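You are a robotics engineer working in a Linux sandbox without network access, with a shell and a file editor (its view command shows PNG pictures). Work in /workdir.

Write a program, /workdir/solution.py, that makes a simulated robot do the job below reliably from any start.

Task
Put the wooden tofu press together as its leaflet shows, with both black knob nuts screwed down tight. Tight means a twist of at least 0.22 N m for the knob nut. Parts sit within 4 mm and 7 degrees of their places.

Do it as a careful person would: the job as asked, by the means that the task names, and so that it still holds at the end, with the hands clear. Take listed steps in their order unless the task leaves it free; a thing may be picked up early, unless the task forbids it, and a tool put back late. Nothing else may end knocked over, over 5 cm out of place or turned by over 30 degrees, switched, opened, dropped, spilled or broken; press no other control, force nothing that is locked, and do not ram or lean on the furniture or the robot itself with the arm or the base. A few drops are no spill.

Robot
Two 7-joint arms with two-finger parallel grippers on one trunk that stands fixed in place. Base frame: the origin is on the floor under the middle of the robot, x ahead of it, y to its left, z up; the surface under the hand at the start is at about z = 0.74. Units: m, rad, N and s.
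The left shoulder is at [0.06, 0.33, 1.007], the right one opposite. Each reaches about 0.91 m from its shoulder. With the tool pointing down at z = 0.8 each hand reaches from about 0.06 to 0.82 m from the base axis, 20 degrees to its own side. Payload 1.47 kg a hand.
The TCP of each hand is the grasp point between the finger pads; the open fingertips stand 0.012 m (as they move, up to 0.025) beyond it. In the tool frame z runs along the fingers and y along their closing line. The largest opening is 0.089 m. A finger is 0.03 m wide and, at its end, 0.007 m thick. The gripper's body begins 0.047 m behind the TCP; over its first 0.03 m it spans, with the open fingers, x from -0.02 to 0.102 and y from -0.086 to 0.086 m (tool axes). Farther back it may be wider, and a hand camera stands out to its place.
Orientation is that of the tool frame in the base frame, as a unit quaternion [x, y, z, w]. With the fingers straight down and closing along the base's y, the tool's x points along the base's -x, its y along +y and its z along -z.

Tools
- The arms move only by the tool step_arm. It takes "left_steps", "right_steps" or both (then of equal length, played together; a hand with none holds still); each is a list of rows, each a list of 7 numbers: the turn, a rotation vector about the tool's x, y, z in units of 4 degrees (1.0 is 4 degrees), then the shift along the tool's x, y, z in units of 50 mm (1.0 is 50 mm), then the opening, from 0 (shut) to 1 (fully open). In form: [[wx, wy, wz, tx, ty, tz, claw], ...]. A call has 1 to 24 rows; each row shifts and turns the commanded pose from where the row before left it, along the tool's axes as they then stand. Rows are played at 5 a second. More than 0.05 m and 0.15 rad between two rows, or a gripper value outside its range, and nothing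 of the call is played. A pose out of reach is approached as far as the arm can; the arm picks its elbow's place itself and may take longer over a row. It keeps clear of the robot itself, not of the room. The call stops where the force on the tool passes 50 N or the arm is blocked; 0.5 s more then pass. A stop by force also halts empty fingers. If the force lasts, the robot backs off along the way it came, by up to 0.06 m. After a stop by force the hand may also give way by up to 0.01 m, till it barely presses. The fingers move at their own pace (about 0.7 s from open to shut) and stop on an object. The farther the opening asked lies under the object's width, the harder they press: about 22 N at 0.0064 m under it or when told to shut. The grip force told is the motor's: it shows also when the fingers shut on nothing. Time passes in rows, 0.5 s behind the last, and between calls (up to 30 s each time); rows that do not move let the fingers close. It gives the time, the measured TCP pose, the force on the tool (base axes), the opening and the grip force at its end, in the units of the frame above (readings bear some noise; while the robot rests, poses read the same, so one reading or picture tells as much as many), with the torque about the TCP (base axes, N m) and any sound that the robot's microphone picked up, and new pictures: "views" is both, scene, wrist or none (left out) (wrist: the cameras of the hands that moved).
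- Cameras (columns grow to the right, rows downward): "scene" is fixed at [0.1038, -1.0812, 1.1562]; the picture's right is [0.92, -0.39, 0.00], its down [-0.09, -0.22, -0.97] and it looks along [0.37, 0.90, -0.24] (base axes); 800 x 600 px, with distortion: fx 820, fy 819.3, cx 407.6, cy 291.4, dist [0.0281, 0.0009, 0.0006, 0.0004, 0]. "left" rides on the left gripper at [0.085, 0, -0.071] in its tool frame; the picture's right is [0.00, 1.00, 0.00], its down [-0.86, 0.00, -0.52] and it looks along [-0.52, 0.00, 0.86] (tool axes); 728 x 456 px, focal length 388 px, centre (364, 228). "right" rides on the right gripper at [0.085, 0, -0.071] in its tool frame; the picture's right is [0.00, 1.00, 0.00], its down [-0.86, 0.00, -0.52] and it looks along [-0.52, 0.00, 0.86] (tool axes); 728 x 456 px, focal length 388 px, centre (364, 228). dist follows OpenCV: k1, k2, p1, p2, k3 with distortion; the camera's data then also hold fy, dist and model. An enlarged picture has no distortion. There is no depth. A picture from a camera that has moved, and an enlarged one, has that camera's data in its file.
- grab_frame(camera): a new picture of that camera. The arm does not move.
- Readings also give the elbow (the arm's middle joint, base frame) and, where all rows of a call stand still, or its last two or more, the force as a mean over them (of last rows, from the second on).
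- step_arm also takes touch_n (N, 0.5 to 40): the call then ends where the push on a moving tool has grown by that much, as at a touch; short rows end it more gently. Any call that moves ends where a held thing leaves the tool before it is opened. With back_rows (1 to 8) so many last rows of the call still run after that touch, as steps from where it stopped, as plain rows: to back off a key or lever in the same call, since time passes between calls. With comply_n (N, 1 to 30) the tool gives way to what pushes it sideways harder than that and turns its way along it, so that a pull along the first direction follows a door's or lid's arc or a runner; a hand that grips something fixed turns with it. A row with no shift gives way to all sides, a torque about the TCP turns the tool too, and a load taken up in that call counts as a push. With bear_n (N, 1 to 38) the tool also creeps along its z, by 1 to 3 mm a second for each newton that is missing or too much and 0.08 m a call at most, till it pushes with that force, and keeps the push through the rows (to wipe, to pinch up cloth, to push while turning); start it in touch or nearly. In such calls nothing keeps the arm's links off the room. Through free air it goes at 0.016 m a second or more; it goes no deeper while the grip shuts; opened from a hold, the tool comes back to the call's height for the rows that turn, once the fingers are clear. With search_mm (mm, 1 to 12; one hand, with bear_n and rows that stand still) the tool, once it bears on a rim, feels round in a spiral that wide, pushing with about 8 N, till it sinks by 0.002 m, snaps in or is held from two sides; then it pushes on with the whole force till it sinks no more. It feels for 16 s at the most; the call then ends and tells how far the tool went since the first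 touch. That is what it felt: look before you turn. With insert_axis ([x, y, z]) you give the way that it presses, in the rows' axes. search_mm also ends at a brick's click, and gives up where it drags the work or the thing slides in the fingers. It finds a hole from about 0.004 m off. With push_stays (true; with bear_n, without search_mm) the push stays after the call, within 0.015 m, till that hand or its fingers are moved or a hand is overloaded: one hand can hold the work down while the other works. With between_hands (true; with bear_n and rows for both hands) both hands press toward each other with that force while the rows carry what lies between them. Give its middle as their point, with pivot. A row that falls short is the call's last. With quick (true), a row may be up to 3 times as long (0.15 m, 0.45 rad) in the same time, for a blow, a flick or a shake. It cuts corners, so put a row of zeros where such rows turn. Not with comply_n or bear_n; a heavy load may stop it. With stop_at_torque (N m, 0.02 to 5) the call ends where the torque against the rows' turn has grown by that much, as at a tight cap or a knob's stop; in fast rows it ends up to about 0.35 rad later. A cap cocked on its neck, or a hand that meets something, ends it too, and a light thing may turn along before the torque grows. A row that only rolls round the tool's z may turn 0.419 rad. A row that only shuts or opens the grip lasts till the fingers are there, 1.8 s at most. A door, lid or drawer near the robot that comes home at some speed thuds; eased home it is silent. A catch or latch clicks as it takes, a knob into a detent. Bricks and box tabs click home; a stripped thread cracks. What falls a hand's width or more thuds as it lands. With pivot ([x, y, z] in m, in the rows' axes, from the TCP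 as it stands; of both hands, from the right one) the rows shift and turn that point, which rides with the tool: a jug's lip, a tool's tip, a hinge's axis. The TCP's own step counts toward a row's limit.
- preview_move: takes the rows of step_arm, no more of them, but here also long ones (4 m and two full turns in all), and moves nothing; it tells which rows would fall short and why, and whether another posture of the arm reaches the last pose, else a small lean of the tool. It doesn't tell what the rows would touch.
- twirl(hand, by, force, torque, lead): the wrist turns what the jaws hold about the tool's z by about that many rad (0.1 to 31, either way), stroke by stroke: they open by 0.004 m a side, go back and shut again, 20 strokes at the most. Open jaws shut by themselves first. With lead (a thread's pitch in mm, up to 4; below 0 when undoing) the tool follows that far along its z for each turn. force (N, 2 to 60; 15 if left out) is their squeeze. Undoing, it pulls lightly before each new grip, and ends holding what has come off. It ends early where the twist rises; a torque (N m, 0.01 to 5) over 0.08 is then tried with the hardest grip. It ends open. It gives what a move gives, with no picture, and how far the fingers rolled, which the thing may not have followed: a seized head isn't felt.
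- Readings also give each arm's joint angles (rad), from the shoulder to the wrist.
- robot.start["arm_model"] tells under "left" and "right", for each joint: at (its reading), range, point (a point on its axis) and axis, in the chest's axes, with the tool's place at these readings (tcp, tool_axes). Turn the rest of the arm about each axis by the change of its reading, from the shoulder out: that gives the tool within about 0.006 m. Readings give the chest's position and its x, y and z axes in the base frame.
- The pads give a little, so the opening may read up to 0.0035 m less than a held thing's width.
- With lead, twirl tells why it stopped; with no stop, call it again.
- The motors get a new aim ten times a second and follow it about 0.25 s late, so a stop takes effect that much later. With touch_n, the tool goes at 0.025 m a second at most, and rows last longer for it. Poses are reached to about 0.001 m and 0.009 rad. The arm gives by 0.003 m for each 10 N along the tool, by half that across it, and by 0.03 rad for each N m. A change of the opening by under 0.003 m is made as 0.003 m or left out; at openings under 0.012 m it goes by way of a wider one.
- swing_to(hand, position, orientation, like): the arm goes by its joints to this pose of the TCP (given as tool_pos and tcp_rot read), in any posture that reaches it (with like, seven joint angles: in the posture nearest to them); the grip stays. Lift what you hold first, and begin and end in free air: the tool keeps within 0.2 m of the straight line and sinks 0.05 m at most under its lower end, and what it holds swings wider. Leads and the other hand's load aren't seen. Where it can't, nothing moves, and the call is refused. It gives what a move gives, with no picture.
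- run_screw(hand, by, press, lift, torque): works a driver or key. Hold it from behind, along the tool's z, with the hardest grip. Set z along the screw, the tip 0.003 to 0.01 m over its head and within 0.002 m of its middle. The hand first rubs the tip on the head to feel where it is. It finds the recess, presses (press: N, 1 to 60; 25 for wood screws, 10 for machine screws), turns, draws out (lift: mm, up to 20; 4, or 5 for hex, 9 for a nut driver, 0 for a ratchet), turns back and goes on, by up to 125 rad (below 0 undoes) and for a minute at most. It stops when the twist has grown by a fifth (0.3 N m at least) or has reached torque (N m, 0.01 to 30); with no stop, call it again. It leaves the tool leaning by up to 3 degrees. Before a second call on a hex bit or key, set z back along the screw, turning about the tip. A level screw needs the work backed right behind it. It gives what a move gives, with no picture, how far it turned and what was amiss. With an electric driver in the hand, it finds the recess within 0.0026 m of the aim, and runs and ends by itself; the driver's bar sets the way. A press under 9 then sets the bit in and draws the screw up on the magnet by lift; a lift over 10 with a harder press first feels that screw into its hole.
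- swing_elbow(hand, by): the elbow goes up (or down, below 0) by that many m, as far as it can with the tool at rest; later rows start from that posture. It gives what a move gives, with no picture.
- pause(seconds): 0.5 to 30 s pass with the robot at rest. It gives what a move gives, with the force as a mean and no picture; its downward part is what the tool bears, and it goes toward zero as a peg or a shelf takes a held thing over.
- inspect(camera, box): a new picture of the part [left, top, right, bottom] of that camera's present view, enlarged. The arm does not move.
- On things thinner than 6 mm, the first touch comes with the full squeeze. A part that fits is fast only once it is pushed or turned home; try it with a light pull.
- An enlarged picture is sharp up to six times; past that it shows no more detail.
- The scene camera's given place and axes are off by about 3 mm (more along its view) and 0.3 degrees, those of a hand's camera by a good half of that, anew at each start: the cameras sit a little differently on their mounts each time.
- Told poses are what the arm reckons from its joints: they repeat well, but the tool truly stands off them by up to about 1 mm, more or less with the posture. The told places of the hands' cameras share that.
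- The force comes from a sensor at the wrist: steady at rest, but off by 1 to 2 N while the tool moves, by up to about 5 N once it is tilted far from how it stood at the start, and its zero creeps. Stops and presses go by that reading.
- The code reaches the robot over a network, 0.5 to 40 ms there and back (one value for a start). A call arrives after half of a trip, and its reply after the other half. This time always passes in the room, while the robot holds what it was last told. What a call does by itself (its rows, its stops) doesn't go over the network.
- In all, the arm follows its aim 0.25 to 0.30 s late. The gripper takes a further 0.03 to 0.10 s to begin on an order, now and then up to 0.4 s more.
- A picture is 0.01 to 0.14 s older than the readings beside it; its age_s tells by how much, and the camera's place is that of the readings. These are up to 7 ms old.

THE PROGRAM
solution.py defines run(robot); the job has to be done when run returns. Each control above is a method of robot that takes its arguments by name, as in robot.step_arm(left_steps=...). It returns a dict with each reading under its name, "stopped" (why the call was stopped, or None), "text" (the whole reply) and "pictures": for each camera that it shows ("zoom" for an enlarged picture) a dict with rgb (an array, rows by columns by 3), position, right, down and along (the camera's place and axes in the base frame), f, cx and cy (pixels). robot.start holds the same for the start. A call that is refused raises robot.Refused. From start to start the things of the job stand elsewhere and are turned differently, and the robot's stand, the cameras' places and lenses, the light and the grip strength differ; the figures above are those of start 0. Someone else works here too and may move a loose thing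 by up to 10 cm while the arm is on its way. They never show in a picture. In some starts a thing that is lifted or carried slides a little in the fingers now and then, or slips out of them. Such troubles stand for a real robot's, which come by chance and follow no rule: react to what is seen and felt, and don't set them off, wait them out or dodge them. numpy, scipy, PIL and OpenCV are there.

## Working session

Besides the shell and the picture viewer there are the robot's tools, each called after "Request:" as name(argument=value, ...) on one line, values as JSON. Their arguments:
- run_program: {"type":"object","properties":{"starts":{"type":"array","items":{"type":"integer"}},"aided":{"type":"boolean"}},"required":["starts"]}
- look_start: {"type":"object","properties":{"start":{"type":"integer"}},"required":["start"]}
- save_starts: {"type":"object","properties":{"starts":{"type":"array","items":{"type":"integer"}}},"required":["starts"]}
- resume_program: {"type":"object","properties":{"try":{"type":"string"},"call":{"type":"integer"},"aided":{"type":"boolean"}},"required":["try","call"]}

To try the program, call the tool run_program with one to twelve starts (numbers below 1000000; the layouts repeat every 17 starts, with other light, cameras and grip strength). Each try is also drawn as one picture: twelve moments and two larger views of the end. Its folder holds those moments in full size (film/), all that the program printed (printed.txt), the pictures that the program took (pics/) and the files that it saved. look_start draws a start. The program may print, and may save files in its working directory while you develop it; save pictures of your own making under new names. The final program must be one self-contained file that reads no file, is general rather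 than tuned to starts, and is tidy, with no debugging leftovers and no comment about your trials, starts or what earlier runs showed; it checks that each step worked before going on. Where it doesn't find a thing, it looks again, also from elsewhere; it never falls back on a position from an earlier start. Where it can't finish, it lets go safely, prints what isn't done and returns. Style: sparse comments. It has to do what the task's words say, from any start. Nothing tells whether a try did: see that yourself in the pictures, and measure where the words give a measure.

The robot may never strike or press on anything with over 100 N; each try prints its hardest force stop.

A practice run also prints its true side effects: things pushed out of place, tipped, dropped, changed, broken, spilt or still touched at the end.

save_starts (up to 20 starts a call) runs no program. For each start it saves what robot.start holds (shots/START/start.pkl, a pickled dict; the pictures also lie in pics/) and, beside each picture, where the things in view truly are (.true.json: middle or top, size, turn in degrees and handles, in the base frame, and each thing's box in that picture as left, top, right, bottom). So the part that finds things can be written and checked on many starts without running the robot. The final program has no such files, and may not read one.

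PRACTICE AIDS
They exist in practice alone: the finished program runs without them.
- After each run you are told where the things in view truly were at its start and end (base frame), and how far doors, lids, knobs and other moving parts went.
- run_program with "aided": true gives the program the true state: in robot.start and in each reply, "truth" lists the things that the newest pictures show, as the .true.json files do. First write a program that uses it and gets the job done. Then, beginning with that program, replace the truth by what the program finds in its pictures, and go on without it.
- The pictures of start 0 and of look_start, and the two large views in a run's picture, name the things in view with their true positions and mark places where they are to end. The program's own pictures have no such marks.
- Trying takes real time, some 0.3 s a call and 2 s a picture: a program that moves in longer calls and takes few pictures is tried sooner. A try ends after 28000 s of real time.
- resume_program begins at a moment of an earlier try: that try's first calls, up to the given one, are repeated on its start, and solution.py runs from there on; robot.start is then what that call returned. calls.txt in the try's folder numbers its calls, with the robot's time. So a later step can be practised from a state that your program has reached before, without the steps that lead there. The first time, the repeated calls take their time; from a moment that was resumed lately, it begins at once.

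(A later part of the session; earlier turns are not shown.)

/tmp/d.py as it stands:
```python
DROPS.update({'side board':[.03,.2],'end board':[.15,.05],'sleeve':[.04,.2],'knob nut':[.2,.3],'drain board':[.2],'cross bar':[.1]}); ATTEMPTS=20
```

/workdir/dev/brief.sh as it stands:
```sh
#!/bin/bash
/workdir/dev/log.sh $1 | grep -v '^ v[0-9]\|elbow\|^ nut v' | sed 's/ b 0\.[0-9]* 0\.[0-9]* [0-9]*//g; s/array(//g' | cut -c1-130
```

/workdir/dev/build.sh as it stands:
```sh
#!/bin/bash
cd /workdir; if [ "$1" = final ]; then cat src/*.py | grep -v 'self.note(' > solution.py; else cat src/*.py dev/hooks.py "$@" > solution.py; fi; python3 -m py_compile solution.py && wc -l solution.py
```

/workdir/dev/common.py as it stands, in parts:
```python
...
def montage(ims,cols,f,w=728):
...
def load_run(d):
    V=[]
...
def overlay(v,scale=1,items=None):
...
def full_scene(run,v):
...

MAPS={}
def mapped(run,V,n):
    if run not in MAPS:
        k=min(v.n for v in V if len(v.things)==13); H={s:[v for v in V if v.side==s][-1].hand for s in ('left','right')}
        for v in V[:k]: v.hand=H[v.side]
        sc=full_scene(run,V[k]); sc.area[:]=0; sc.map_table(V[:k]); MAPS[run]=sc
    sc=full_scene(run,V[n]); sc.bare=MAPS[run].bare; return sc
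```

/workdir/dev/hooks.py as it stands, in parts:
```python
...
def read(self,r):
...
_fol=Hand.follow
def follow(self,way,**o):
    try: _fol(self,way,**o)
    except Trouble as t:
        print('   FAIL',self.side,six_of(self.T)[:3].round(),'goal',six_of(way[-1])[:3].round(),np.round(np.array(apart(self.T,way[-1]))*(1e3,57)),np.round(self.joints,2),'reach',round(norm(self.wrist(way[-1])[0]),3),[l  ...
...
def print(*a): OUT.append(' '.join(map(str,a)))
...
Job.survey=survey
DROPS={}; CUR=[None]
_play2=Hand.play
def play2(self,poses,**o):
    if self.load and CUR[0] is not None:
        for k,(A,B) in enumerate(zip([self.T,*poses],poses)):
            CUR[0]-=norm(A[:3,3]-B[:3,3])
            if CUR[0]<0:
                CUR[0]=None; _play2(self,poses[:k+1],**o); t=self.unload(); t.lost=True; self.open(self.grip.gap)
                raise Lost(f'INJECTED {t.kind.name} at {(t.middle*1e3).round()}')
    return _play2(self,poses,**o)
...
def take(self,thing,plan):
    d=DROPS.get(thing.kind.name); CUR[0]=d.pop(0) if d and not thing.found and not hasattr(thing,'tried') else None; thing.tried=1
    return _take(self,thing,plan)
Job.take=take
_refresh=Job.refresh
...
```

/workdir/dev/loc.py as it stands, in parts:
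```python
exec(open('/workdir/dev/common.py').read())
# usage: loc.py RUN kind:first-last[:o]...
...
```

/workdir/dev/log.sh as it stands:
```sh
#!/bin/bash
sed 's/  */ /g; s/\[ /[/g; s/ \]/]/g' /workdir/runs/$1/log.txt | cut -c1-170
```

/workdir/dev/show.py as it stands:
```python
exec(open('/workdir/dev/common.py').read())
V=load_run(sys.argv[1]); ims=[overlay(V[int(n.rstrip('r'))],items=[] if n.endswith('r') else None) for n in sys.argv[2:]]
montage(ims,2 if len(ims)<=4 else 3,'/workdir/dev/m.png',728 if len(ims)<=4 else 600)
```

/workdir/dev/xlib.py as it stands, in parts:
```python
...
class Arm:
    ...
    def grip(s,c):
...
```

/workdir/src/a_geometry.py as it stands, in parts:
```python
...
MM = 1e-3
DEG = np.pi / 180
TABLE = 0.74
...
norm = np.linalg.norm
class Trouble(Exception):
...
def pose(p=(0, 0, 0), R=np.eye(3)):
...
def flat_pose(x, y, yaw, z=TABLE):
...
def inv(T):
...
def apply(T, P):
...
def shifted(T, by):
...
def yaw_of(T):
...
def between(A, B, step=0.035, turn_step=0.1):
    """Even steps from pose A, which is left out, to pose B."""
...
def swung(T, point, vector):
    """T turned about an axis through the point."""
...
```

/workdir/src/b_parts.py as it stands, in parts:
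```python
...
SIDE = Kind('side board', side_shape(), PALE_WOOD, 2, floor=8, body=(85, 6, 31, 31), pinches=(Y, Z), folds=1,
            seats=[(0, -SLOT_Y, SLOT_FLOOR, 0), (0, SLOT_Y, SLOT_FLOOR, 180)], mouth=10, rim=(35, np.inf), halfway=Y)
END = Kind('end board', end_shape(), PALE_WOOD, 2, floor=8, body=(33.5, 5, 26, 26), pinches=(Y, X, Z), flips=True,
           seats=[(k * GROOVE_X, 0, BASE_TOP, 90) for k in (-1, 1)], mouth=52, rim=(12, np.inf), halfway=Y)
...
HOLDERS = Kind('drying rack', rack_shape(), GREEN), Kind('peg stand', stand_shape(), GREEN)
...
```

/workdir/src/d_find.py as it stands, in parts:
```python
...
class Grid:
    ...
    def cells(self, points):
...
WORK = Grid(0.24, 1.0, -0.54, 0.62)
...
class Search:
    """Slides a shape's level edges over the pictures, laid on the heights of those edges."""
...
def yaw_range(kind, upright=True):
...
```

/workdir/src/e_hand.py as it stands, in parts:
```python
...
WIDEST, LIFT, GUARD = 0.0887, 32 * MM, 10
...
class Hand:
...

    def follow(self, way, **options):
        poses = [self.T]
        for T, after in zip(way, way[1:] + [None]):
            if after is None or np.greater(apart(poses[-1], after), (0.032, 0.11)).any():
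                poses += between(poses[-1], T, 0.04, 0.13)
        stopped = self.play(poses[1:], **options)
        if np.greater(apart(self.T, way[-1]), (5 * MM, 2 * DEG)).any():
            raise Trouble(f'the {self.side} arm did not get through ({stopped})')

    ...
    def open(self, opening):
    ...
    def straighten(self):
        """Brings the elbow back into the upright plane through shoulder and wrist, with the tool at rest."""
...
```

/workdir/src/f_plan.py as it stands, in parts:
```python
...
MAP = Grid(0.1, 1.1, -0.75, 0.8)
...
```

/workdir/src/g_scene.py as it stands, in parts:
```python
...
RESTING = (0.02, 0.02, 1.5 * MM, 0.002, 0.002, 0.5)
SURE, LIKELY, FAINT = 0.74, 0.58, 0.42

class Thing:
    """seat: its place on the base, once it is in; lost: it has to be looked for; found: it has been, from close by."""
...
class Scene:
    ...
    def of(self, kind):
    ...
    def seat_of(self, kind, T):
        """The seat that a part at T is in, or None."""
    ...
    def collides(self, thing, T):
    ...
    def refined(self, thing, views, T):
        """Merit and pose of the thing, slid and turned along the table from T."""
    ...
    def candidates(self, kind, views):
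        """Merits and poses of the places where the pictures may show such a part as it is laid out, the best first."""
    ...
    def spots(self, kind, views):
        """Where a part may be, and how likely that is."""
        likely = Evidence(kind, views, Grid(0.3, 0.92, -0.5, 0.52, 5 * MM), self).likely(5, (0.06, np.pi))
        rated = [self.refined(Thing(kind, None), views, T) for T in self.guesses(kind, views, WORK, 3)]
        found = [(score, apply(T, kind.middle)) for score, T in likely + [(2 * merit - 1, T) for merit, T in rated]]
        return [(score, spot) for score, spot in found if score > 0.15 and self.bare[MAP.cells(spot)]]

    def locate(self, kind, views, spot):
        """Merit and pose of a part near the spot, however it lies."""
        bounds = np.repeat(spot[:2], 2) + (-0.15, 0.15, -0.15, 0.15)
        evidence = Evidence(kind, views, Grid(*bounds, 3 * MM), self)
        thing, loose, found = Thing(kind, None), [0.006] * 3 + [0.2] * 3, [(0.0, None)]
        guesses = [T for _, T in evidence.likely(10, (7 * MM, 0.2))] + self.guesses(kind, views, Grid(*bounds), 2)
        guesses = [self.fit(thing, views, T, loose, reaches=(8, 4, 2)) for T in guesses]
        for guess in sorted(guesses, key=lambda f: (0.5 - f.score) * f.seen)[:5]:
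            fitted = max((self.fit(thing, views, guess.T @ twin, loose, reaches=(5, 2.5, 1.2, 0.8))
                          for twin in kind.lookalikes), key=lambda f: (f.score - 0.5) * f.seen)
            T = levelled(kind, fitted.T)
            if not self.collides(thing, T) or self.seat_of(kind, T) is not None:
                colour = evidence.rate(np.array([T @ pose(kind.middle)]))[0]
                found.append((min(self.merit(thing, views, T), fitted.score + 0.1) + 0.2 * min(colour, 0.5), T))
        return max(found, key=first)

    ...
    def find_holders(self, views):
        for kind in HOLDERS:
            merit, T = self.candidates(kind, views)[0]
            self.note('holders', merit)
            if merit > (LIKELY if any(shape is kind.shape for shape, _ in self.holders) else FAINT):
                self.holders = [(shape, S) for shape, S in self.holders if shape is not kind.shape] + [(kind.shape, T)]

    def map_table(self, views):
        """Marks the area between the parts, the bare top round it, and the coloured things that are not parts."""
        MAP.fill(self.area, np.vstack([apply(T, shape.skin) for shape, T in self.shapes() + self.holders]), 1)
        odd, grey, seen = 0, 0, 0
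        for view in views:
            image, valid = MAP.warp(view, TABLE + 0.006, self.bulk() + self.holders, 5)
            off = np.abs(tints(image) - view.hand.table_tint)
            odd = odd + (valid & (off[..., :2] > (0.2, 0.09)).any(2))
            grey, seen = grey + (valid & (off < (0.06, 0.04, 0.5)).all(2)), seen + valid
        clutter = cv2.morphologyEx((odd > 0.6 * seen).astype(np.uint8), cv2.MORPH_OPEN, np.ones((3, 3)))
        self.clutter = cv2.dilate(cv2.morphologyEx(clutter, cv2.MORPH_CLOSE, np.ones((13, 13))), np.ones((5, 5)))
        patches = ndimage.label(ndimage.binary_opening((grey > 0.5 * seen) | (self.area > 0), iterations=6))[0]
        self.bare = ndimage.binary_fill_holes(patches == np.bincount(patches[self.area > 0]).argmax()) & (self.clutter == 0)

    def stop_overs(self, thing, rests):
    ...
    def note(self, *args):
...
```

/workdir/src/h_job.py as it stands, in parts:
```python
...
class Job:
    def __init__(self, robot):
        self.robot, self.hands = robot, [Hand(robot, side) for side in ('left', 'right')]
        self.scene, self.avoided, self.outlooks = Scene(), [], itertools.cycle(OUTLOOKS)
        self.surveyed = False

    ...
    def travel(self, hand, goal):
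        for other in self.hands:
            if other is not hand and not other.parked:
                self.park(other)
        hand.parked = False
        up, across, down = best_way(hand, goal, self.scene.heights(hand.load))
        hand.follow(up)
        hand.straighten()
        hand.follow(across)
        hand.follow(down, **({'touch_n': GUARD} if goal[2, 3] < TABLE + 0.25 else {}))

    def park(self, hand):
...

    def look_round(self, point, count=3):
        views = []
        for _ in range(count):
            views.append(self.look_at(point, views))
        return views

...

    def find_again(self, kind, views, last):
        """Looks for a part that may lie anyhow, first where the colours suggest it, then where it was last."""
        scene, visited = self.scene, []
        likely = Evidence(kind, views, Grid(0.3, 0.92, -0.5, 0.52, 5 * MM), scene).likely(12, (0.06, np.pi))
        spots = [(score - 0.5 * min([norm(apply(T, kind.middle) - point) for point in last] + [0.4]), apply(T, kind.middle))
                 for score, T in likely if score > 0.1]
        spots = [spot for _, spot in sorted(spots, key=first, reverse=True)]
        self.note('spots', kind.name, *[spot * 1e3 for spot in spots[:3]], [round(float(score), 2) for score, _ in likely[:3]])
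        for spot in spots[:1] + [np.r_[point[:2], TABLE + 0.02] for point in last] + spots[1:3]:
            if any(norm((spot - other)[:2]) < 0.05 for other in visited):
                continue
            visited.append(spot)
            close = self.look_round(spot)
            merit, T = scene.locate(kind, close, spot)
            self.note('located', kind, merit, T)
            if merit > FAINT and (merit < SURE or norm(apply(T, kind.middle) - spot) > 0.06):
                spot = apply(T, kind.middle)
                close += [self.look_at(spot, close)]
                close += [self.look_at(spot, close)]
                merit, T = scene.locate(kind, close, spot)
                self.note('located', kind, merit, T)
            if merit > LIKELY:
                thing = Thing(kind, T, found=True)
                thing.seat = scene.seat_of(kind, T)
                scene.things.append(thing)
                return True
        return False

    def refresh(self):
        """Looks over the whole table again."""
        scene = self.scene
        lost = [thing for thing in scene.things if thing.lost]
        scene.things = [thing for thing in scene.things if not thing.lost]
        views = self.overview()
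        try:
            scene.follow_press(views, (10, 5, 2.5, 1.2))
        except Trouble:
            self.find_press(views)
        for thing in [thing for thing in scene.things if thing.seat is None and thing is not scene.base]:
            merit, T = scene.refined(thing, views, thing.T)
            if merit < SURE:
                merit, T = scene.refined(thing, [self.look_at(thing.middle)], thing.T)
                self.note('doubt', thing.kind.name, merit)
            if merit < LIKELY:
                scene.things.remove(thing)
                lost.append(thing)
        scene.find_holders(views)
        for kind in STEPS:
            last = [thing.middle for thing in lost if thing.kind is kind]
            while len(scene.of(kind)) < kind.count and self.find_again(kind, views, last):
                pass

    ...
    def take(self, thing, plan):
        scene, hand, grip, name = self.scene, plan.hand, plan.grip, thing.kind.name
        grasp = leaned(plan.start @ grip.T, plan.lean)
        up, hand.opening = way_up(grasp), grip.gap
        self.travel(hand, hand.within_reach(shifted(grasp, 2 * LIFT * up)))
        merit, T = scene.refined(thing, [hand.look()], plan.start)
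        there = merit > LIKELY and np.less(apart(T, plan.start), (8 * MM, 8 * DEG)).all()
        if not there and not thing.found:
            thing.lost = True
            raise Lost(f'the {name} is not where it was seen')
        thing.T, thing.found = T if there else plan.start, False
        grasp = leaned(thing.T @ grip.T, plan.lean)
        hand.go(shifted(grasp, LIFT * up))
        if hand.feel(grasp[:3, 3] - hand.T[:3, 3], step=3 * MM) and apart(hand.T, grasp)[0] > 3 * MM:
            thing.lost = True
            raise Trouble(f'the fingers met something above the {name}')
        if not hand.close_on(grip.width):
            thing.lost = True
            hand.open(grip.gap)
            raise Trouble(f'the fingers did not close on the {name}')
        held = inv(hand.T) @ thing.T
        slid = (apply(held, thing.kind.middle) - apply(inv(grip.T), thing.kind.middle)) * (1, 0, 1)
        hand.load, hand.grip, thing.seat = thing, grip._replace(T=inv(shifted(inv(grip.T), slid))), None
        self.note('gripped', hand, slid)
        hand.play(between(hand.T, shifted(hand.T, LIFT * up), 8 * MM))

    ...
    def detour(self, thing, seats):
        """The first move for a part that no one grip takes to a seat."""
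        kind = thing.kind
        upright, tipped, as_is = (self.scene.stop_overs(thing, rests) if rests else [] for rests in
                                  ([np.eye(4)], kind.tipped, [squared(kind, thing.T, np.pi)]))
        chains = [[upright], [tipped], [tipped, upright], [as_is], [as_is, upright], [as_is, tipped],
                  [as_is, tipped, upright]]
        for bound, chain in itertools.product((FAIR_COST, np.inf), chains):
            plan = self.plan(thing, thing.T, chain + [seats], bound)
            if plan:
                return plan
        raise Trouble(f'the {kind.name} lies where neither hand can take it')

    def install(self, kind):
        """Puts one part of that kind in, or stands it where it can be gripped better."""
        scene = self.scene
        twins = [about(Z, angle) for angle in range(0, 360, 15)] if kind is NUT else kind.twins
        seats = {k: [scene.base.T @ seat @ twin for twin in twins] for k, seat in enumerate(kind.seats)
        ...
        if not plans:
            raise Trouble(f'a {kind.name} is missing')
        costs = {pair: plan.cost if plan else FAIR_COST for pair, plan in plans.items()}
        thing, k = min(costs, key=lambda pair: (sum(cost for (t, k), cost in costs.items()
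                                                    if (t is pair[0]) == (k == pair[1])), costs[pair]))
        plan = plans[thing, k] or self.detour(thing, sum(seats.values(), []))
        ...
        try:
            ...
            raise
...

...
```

```bash
cd /workdir; python3 - <<'E'
def sub(f,a,b):
    s=open(f).read(); assert s.count(a)>=1,(f,a); open(f,'w').write(s.replace(a,b))
f='src/h_job.py'
s=open(f).read()
a=s.index('    def find_again('); b=s.index('    def refresh(')
s=s[:a]+'''    def find_again(self, kind, views, last):
        """Looks for a part that may lie anyhow, where the pictures suggest it and where it was last."""
        scene, visited, best = self.scene, [], (0.0, None)
        spots = scene.spots(kind, views) + [(0.4, np.r_[point[:2], TABLE + 0.02]) for point in last]
        self.note('spots', kind.name, *[(round(float(s), 2), *(p * 1e3).round().tolist()) for s, p in spots])
        for _, spot in sorted(spots, key=first, reverse=True):
            if best[0] > CERTAIN or len(visited) > 3 or any(norm((spot - other)[:2]) < 0.06 for other in visited):
                continue
            visited.append(spot)
            close = self.look_round(spot, 3)
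            merit, T = scene.locate(kind, close, spot)
            self.note('located', kind, merit, T)
            if merit > FAINT and (merit < CERTAIN or norm(apply(T, kind.middle) - spot) > 0.06):
                spot = apply(T, kind.middle)
                merit, T = scene.locate(kind, self.look_round(spot, 2, close), spot)
                self.note('located', kind, merit, T)
            best = max(best, (merit, T), key=first)
        if best[0] < SURE - 0.05:
            return False
        scene.things.append(Thing(kind, best[1], found=True))
        scene.things[-1].seat = scene.seat_of(kind, best[1])
        return True

'''+s[b:]
open(f,'w').write(s)
sub(f,'''    def look_round(self, point, count=3):
        views = []
''','''    def look_round(self, point, count, earlier=()):
        views = list(earlier)
''')
sub(f,'''        hand.follow(up)
        hand.straighten()
        hand.follow(across)
        hand.follow(down, **({'touch_n': GUARD} if goal[2, 3] < TABLE + 0.25 else {}))
''','''        hand.follow(up, 3)
        hand.straighten()
        hand.follow(across, 3)
        hand.follow(down, 2, **({'touch_n': GUARD} if goal[2, 3] < TABLE + 0.25 else {}))
''')
sub(f,'''        raise Trouble(f'the {kind.name} lies where''','''        thing.lost = True
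        raise Trouble(f'the {kind.name} lies where''')
sub('src/g_scene.py','SURE, LIKELY, FAINT = 0.74, 0.58, 0.42','CERTAIN, SURE, LIKELY, FAINT = 0.82, 0.74, 0.58, 0.42')
sub('src/g_scene.py','''        return [(score, spot) for score, spot in found if score > 0.15 and self.bare[MAP.cells(spot)]]''','''        return [(score, spot) for score, spot in found if score > 0.15 and self.bare[MAP.cells(spot)]]''')
sub('src/g_scene.py','''            if not self.collides(thing, T) or self.seat_of(kind, T) is not None:
''','''            if apply(T, kind.middle)[0] > 0.3 and (not self.collides(thing, T) or self.seat_of(kind, T) is not None):
''')
f='src/e_hand.py'
sub(f,"def follow(self, way, **options):","def follow(self, way, slack=1, **options):")
sub(f,"(5 * MM, 2 * DEG)).any():\n            raise Trouble(f'the {self.side} arm did not get through ({stopped})')","(slack * 5 * MM, slack * 2 * DEG)).any():\n            raise Trouble(f'the {self.side} arm did not get through ({stopped})')")
f='dev/hooks.py'
sub(f,"def follow(self,way,**o):\n    try: _fol(self,way,**o)\n    except Trouble as t:","def follow(self,way,*a,**o):\n    try: _fol(self,way,*a,**o)\n    except Lost: raise\n    except Trouble as t:")
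sub(f,"CUR[0]=None; _play2(self,poses[:k+1],**o);","CUR[0]=None; _play2(self,poses[:k+1],**o); TIP[0] and _play2(self,between(self.T,shifted(swung(self.T,self.T[:3,3],(self.T@inv(self.grip.T))[:3,0]*TIP[0]*DEG),.02*Z)));")
sub(f,"thing.tried=1\n","thing.tried=1\n    CUR[0],TIP[0]=CUR[0] if isinstance(CUR[0],tuple) else (CUR[0],0)\n")
sub(f,"DROPS={}; CUR=[None]","DROPS={}; CUR=[None]; TIP=[0]")
E
echo "DROPS.update({'side board':[(.22,25),None],'end board':[(.2,25),(.08,-25)],'sleeve':[.2,(.15,20)],'knob nut':[.2,(.2,35)],'lid':[(.2,35)]}); ATTEMPTS=14" > /tmp/d.py; dev/build.sh /tmp/d.py
```

```text
2077 solution.py
```

Request:
run_program(starts=[12])

```text
start 12: the program ran to its end; ended at 1391 s after 825 calls; force stops 0; side effects: none; picture: runs/031_start12/film.png
truly, at the start (base frame, m): tofu press base middle [0.647, 0.065, 0.811], turned -83.0 degrees; ribbed drain board middle [0.477, 0.359, 0.749], turned -60.0 degrees; grooved side board middle [0.676, 0.316, 0.779], turned -99.0 degrees; end board middle [0.621, 0.274, 0.774], turned -99.0 degrees; grooved side board middle [0.723, 0.308, 0.779], turned -99.0 degrees; end board middle [0.636, 0.373, 0.774], turned -99.0 degrees; pressing lid middle [0.55, -0.231, 0.767], turned -77.0 degrees; round pressing block middle [0.652, -0.307, 0.753], turned 79.0 degrees; stop sleeve middle [0.653, -0.142, 0.79], turned 109.0 degrees; stop sleeve middle [0.673, -0.202, 0.79], turned 109.0 degrees; cross bar middle [0.483, 0.127, 0.749], turned 117.0 degrees; knob nut middle [0.749, -0.298, 0.749], turned -41.0 degrees; knob nut middle [0.433, -0.208, 0.749], turned 179.0 degrees; baked mooncake middle [0.527, -0.395, 0.761], turned -100.0 degrees; green drying rack middle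 [0.676, 0.316, 0.751], turned -99.0 degrees; green peg stand middle [0.663, -0.172, 0.755], turned -71.0 degrees
truly, at the end (base frame, m): tofu press base middle [0.647, 0.065, 0.811], turned -83.0 degrees; ribbed drain board middle [0.646, 0.064, 0.768], turned -83.0 degrees; grooved side board middle [0.683, 0.069, 0.785], turned -83.0 degrees; end board middle [0.639, 0.27, 0.767], turned -99.0 degrees; grooved side board middle [0.611, 0.061, 0.785], turned 97.0 degrees; end board middle [0.765, 0.41, 0.759], turned -19.0 degrees; pressing lid middle [0.55, -0.231, 0.767], turned -77.0 degrees; round pressing block middle [0.652, -0.307, 0.753], turned 79.0 degrees; stop sleeve middle [0.653, -0.142, 0.79], turned 109.0 degrees; stop sleeve middle [0.673, -0.202, 0.79], turned 109.0 degrees; cross bar middle [0.483, 0.127, 0.749], turned 117.0 degrees; knob nut middle [0.749, -0.298, 0.749], turned -41.0 degrees; knob nut middle [0.433, -0.208, 0.749], turned 179.0 degrees; silver divider middle [0.567, 0.585, 0.784], turned -90.0 degrees; red gift box left front ear middle [0.452, -0.557, 0.741], turned to -0.0 degrees (shut 90.0, open 0.0); silver divider middle [0.602, 0.585, 0.784], turned -90.0 degrees
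truly, parts that move: red gift box left front ear turns from 90 (shut) to 0 (open) degrees: -0 at the start, -0 to -0 on the way, -0 at the end; red gift box left outer wall turns from 90 (shut) to 0 (open) degrees: -0 at the start, -0 to -0 on the way, -0 at the end; red gift box left wall top turns from 90 (shut) to 0 (open) degrees: 0 at the start, 0 to 0 on the way, 0 at the end; red gift box front wall turns from 90 (shut) to 0 (open) degrees: 0 at the start, 0 to 0 on the way, 0 at the end
in board slipped out of the fingers
Trouble: INJECTED side board at [677. 169. 872.]
Trouble: no free way for the left hand
Trouble: the end board slipped out of the fingers
Trouble: INJECTED end board at [648. 370. 887.]
Trouble: a end board is missing
Trouble: a end board is missing
Trouble: a end board is missing
Trouble: a end board is missing
Trouble: a end board is missing
Trouble: a end board is missing
Trouble: a end board is missing
Trouble: a end board is missing
Trouble: a end board is missing
Not done: 2 end board to put in, 1 lid to put in, 1 pressing block to put in, 2 sleeve to
```

```bash
cd /workdir; dev/brief.sh 031_start12 | sed 's/np.float64//g' | head -52
```

```text
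 h 0.047 h 0.93
@80
PLAN drain board [478.27 359.54 749.] 0 left cost 2.9 tilt 0 lean 0 tip [22. 0. 11.]
 refined v12 drain board 0.91 [1.08 0.78 0.12] gap 0.0508 F24.4
Trouble: the drain board slipped out of the fingers
 refined v17 knob nut 0.76 [-0.92 0.95 1.7]
 doubt knob nut 0.8 h 0.28 h 0.9
 spots drain board (0.7, 476.0, 359.0, 752.0) (0.6, 448.0, 302.0, 874.0) (0.84, 476.0, 360.0, 749.0) (0.49, 485.0, 345.0, 749.0) (
 located v20 drain board 1.03 ([476., 360., 749.]), [0., -0., 1.]))
@146
PLAN drain board [475.73 359.84 749.] 0 left cost 2.9 tilt 0 lean 0 tip [22. 0. 11.]
 refined v21 drain board 0.92 [0.53 0.44 -0.01] gap 0.0513 F24.3
 IN v24 0.97 n356 [-0.1 0. -1.4] [0.1 0.3 0.1]
@173
PLAN side board [676.39 317. 779.] 0 left cost 0.7 tilt 10 lean 0 tip [-14. 0. 38.]
 refined v25 side board 0.99 [-0.6 0.47 0.25] gap 0.012 F23.6
Trouble: INJECTED side board at [677. 169. 872.]
 refined v30 end board 0.61 [0.57 0.35 0.08]
 doubt end board 0.6
 refined v31 pressing block 0.83 [-0.56 0.33 0.]
 doubt pressing block 0.8 h 0.73 h 0.89
 spots side board (0.18, 670.0, 218.0, 842.0) (0.4, 677.0, 169.0, 760.0)
 located v34 side board 0.59 ([675., 209., 806.]), [-0.15, -0.15, -0.98]))
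 located v36 side board 0.92 ([675., 169., 793.]), [0., 0., 1.]))
@261
PLAN side board [723.03 308.83 779.] 0 left cost 0.8 tilt 10 lean 0 tip [-22. 0. 38.]
 refined v37 side board 0.97 [-0.11 -0.29 1.06] gap 0.012 F23.9
Trouble: no free way for the left hand
 refined v43 side board 0.91 [-0.27 0.75 0.46]
 doubt side board 0.9 h 0.86 h 0.92
@316
PLAN side board [468. -82. 771.] 1 left cost 0.9 tilt 5 lean 0 tip [-14. 0. 44.]
 refined v44 side board 0.98 [0.98 -0.29 0.14] gap 0.012 F24.1
 IN v48 0.96 n213 [-0.1 0.6 -0.1] [1. 0. 0.2]
@354
PLAN side board [675.05 169.24 793.] 0 left cost 1.3 tilt 5 lean 0 tip [46. 0. 38.]
 refined v49 side board 0.99 [-0.53 0.15 0.01] gap 0.012 F23.5
 IN v52 0.98 n188 [-0.1 -0.1 0.1] [0.1 -0.1 -0.2]
@384
PLAN end board [621.19 274.77 774.] 0 left cost 4.3 tilt 30 lean 0 tip [6. 0. 18.]
 refined v53 end board 0.91 [0.97 0.29 -0.2] gap 0.0099 F24.0
Trouble: the end board slipped out of the fingers
 refined v58 cross bar 0.83 [0.41 -0.62 -0.15]
 doubt cross bar 0.8 h 0.72 h 0.9
 spots end board (0.4, 621.0, 273.0, 760.0)
 located v61 end board 0.53 ([635., 253., 787.]), [-0.86, -0.51, 0.03]))
 located v63 end board 0.41 ([639., 251., 785.]), [-0.83, -0.5 , -0.24]))
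@460
PLAN end board [637.28 373.46 774.] 0 left cost 4.3 tilt 30 lean 0 tip [-6. 0. 34.]
 refined v64 end board 0.91 [-1.64 1.01 -0.13] gap 0.0099 F23.7
Trouble: INJECTED end board at [648. 370. 887.]
 refined v69 sleeve 0.85 [-0.71 -0.22 0.]
```

```bash
cd /workdir; dev/brief.sh 031_start12 | sed -n '53,64p'; python3 dev/show.py 031_start12 59r 60r 61r 1r 71r 72r
```

```text
 doubt sleeve 0.9
 refined v70 pressing block 0.81 [-0.46 0.59 0.]
 doubt pressing block 0.8 h 0.68 h 0.92
 spots end board (0.4, 648.0, 370.0, 760.0)
 located v73 end board 0.45 ([638., 261., 790.]), [0.73, -0.68, -0.01]))
 located v75 end board 0.68 ([639., 260., 790.]), [0.73, -0.68, 0.03]))
@549
Trouble: a end board is missing
 refined v80 knob nut 0.75 [-0.85 0.98 1.59]
 doubt knob nut 0.7 h 0.7 h 0.93
 spots end board
@577
```

View /workdir/dev/m.png

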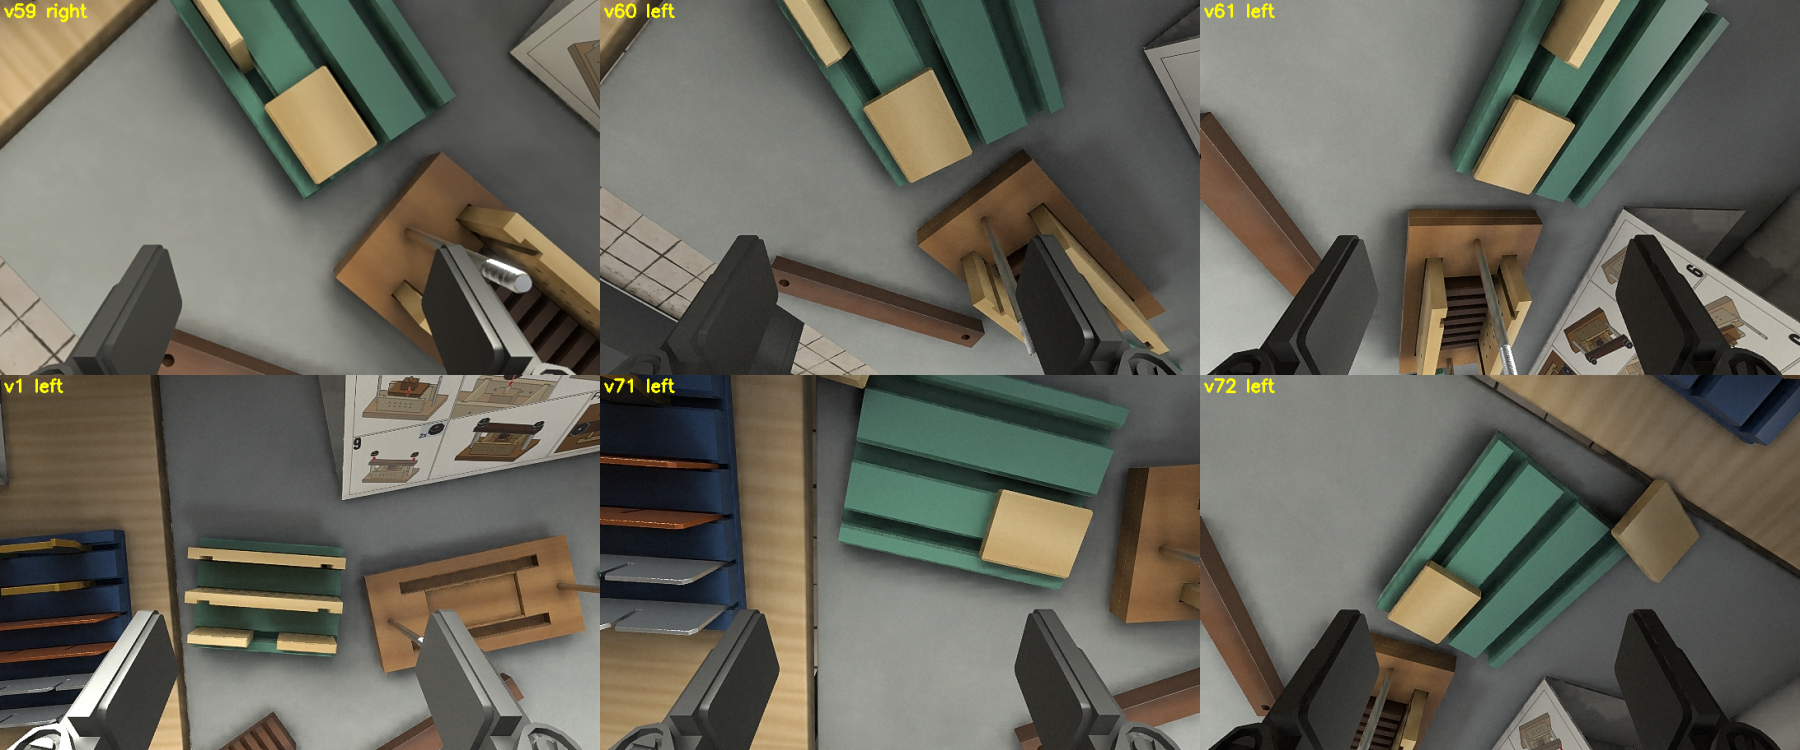

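```bash
cd /workdir; python3 - <<'E'
def sub(f,a,b):
    s=open(f).read(); assert s.count(a)>=1,(f,a); open(f,'w').write(s.replace(a,b))
f='src/g_scene.py'
sub(f,'''        for kind in HOLDERS:
            merit, T = self.candidates(kind, views)[0]
''','''        search = Search(views, WORK)
        for kind in HOLDERS:
            guesses = [T for _, T in search.best(kind, pose(TABLE * Z), yaw_range(kind), 4)]
            guesses += [flat_pose(*thing.T[:2, 3], yaw_of(thing.T)) for thing in self.of(SIDE) if thing.seat is None]
            merit, T = max((self.refined(Thing(kind, None), views, T) for T in guesses), key=first)
''')
sub(f,'''        self.bare = ndimage.binary_fill_holes(patches == np.bincount(patches[self.area > 0]).argmax()) & (self.clutter == 0)
''','''        top = ndimage.binary_fill_holes(patches == np.bincount(patches[self.area > 0]).argmax())
        self.bare = top & (self.clutter == 0) | (self.area > 0)
''')
f='src/h_job.py'
sub(f,'''        lost = [thing for thing in scene.things if thing.lost]
''','''        self.lost += [thing for thing in scene.things if thing.lost]
''')
sub(f,"                lost.append(thing)","                self.lost.append(thing)")
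sub(f,"last = [thing.middle for thing in lost if thing.kind is kind]","last = [thing.middle for thing in self.lost if thing.kind is kind][-kind.count:]")
sub(f,"        self.surveyed = False","        self.surveyed, self.lost = False, []")
sub(f,'''        thing, k = min(costs, key=lambda pair: (sum(cost for (t, k), cost in costs.items()
                                                    if (t is pair[0]) == (k == pair[1])), costs[pair]))''','''        totals = {(thing, k): sum(costs[other, j] for other, j in costs if (other is thing) == (j == k))
                  for thing, k in costs}
        thing, k = min(costs, key=lambda pair: (not pair[0].found, totals[pair], costs[pair]))''')
sub(f,"f'a {kind.name} is missing'","f'one {kind.name} is missing'")
s=open('dev/common.py').read()
s=s.replace("sc=full_scene(run,V[k]); sc.area[:]=0;","sc=full_scene(run,V[k]); sc.holders=[]; sc.note=print; sc.find_holders(V[:k]); sc.area[:]=0;").replace("sc.bare=MAPS[run].bare;","sc.bare,sc.holders,sc.clutter=MAPS[run].bare,MAPS[run].holders,MAPS[run].clutter;")
open('dev/common.py','w').write(s)
E
python3 dev/loc.py 031_start12 end:54-57:o end:59-61 end:65-68:o end:71-73 end:71-75; cat > dev/x.py <<'E'
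exec(open('/workdir/dev/common.py').read())
for run in ['030_start6','030_start9','029_start7','028_start5']:
    V=load_run(run); mapped(run,V,13) if run>'03' else 0
run='031_start12'; V=load_run(run); sc=mapped(run,V,75); views=V[71:76]
m,T=sc.locate(END,views,np.array([.64,.27,.76])); sc.things.append(Thing(END,T))
print(sc.spots(END,V[65:69]))
m,T2=sc.locate(END,views,np.array([.76,.41,.76])); print(m,apply(T2,END.middle),T2[2,:3])
montage([overlay(v,items=[(END.shape,T),(END.shape,T2)]+sc.holders) for v in V[72:76]],2,'/workdir/dev/m.png')
E
python3 dev/x.py
```

```text
holders 0.6523824828743536
holders 0.9279154966957524
end:54-57:o [(0.69, [642.0, 270.0, 770.0])] 2
end:59-61 0.84 [638.9 270.4 768.4] [ 0.    1.   -0.06] 2
end:65-68:o [(0.68, [640.0, 268.0, 768.0]), (0.16, [755.0, 369.0, 774.0])] 2
end:71-73 0.97 [639.5 270.7 767. ] [ 0. -1. -0.] 2
end:71-75 0.96 [639.4 270.7 767. ] [-0.  1. -0.] 2
holders 0.6347508586908912
holders 0.9066901909262332
holders 0.619575173462131
holders 0.8844607636932948
holders 0.6523824828743536
holders 0.9279154966957524
[(np.float64(0.1597315559141217), array([0.75, 0.37, 0.77]))]
0.2122240907422812 [0.62 0.34 0.79] [0. 0. 1.]
```

```bash
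cd /workdir; ls; wc -l src/*.py; ls dev; cat dev/build.sh; cat /tmp/d.py
```

```text
__pycache__
dev
old
pics
runs
shots
solution.py
src
start0
  218 src/a_geometry.py
  254 src/b_parts.py
  127 src/c_fit.py
  233 src/d_find.py
  164 src/e_hand.py
  181 src/f_plan.py
  241 src/g_scene.py
   55 src/g_wrench.py
  480 src/h_job.py
 1953 total
brief.sh
build.sh
bundle.py
common.py
crop.py
det.py
det2.py
edges.py
fix13.pkl
grid.py
hooks.py
lay0.png
lay1.png
lay2.png
lay3.png
lay4.png
lay5.png
layouts.py
loc.py
log.sh
m.png
m2.png
meas.py
mont.py
mount.py
nutfit.py
nutfit2.py
nutfit3.py
pick.py
plan0.py
res.sh
resid.py
show.py
stats.py
survey_job.py
t1.py
t2.py
t3.py
t4.py
top.py
truth.py
x.py
xlib.py
#!/bin/bash
cd /workdir; if [ "$1" = final ]; then cat src/*.py | grep -v 'self.note(' > solution.py; else cat src/*.py dev/hooks.py "$@" > solution.py; fi; python3 -m py_compile solution.py && wc -l solution.py
DROPS.update({'side board':[(.22,25),None],'end board':[(.2,25),(.08,-25)],'sleeve':[.2,(.15,20)],'knob nut':[.2,(.2,35)],'lid':[(.2,35)]}); ATTEMPTS=14
```

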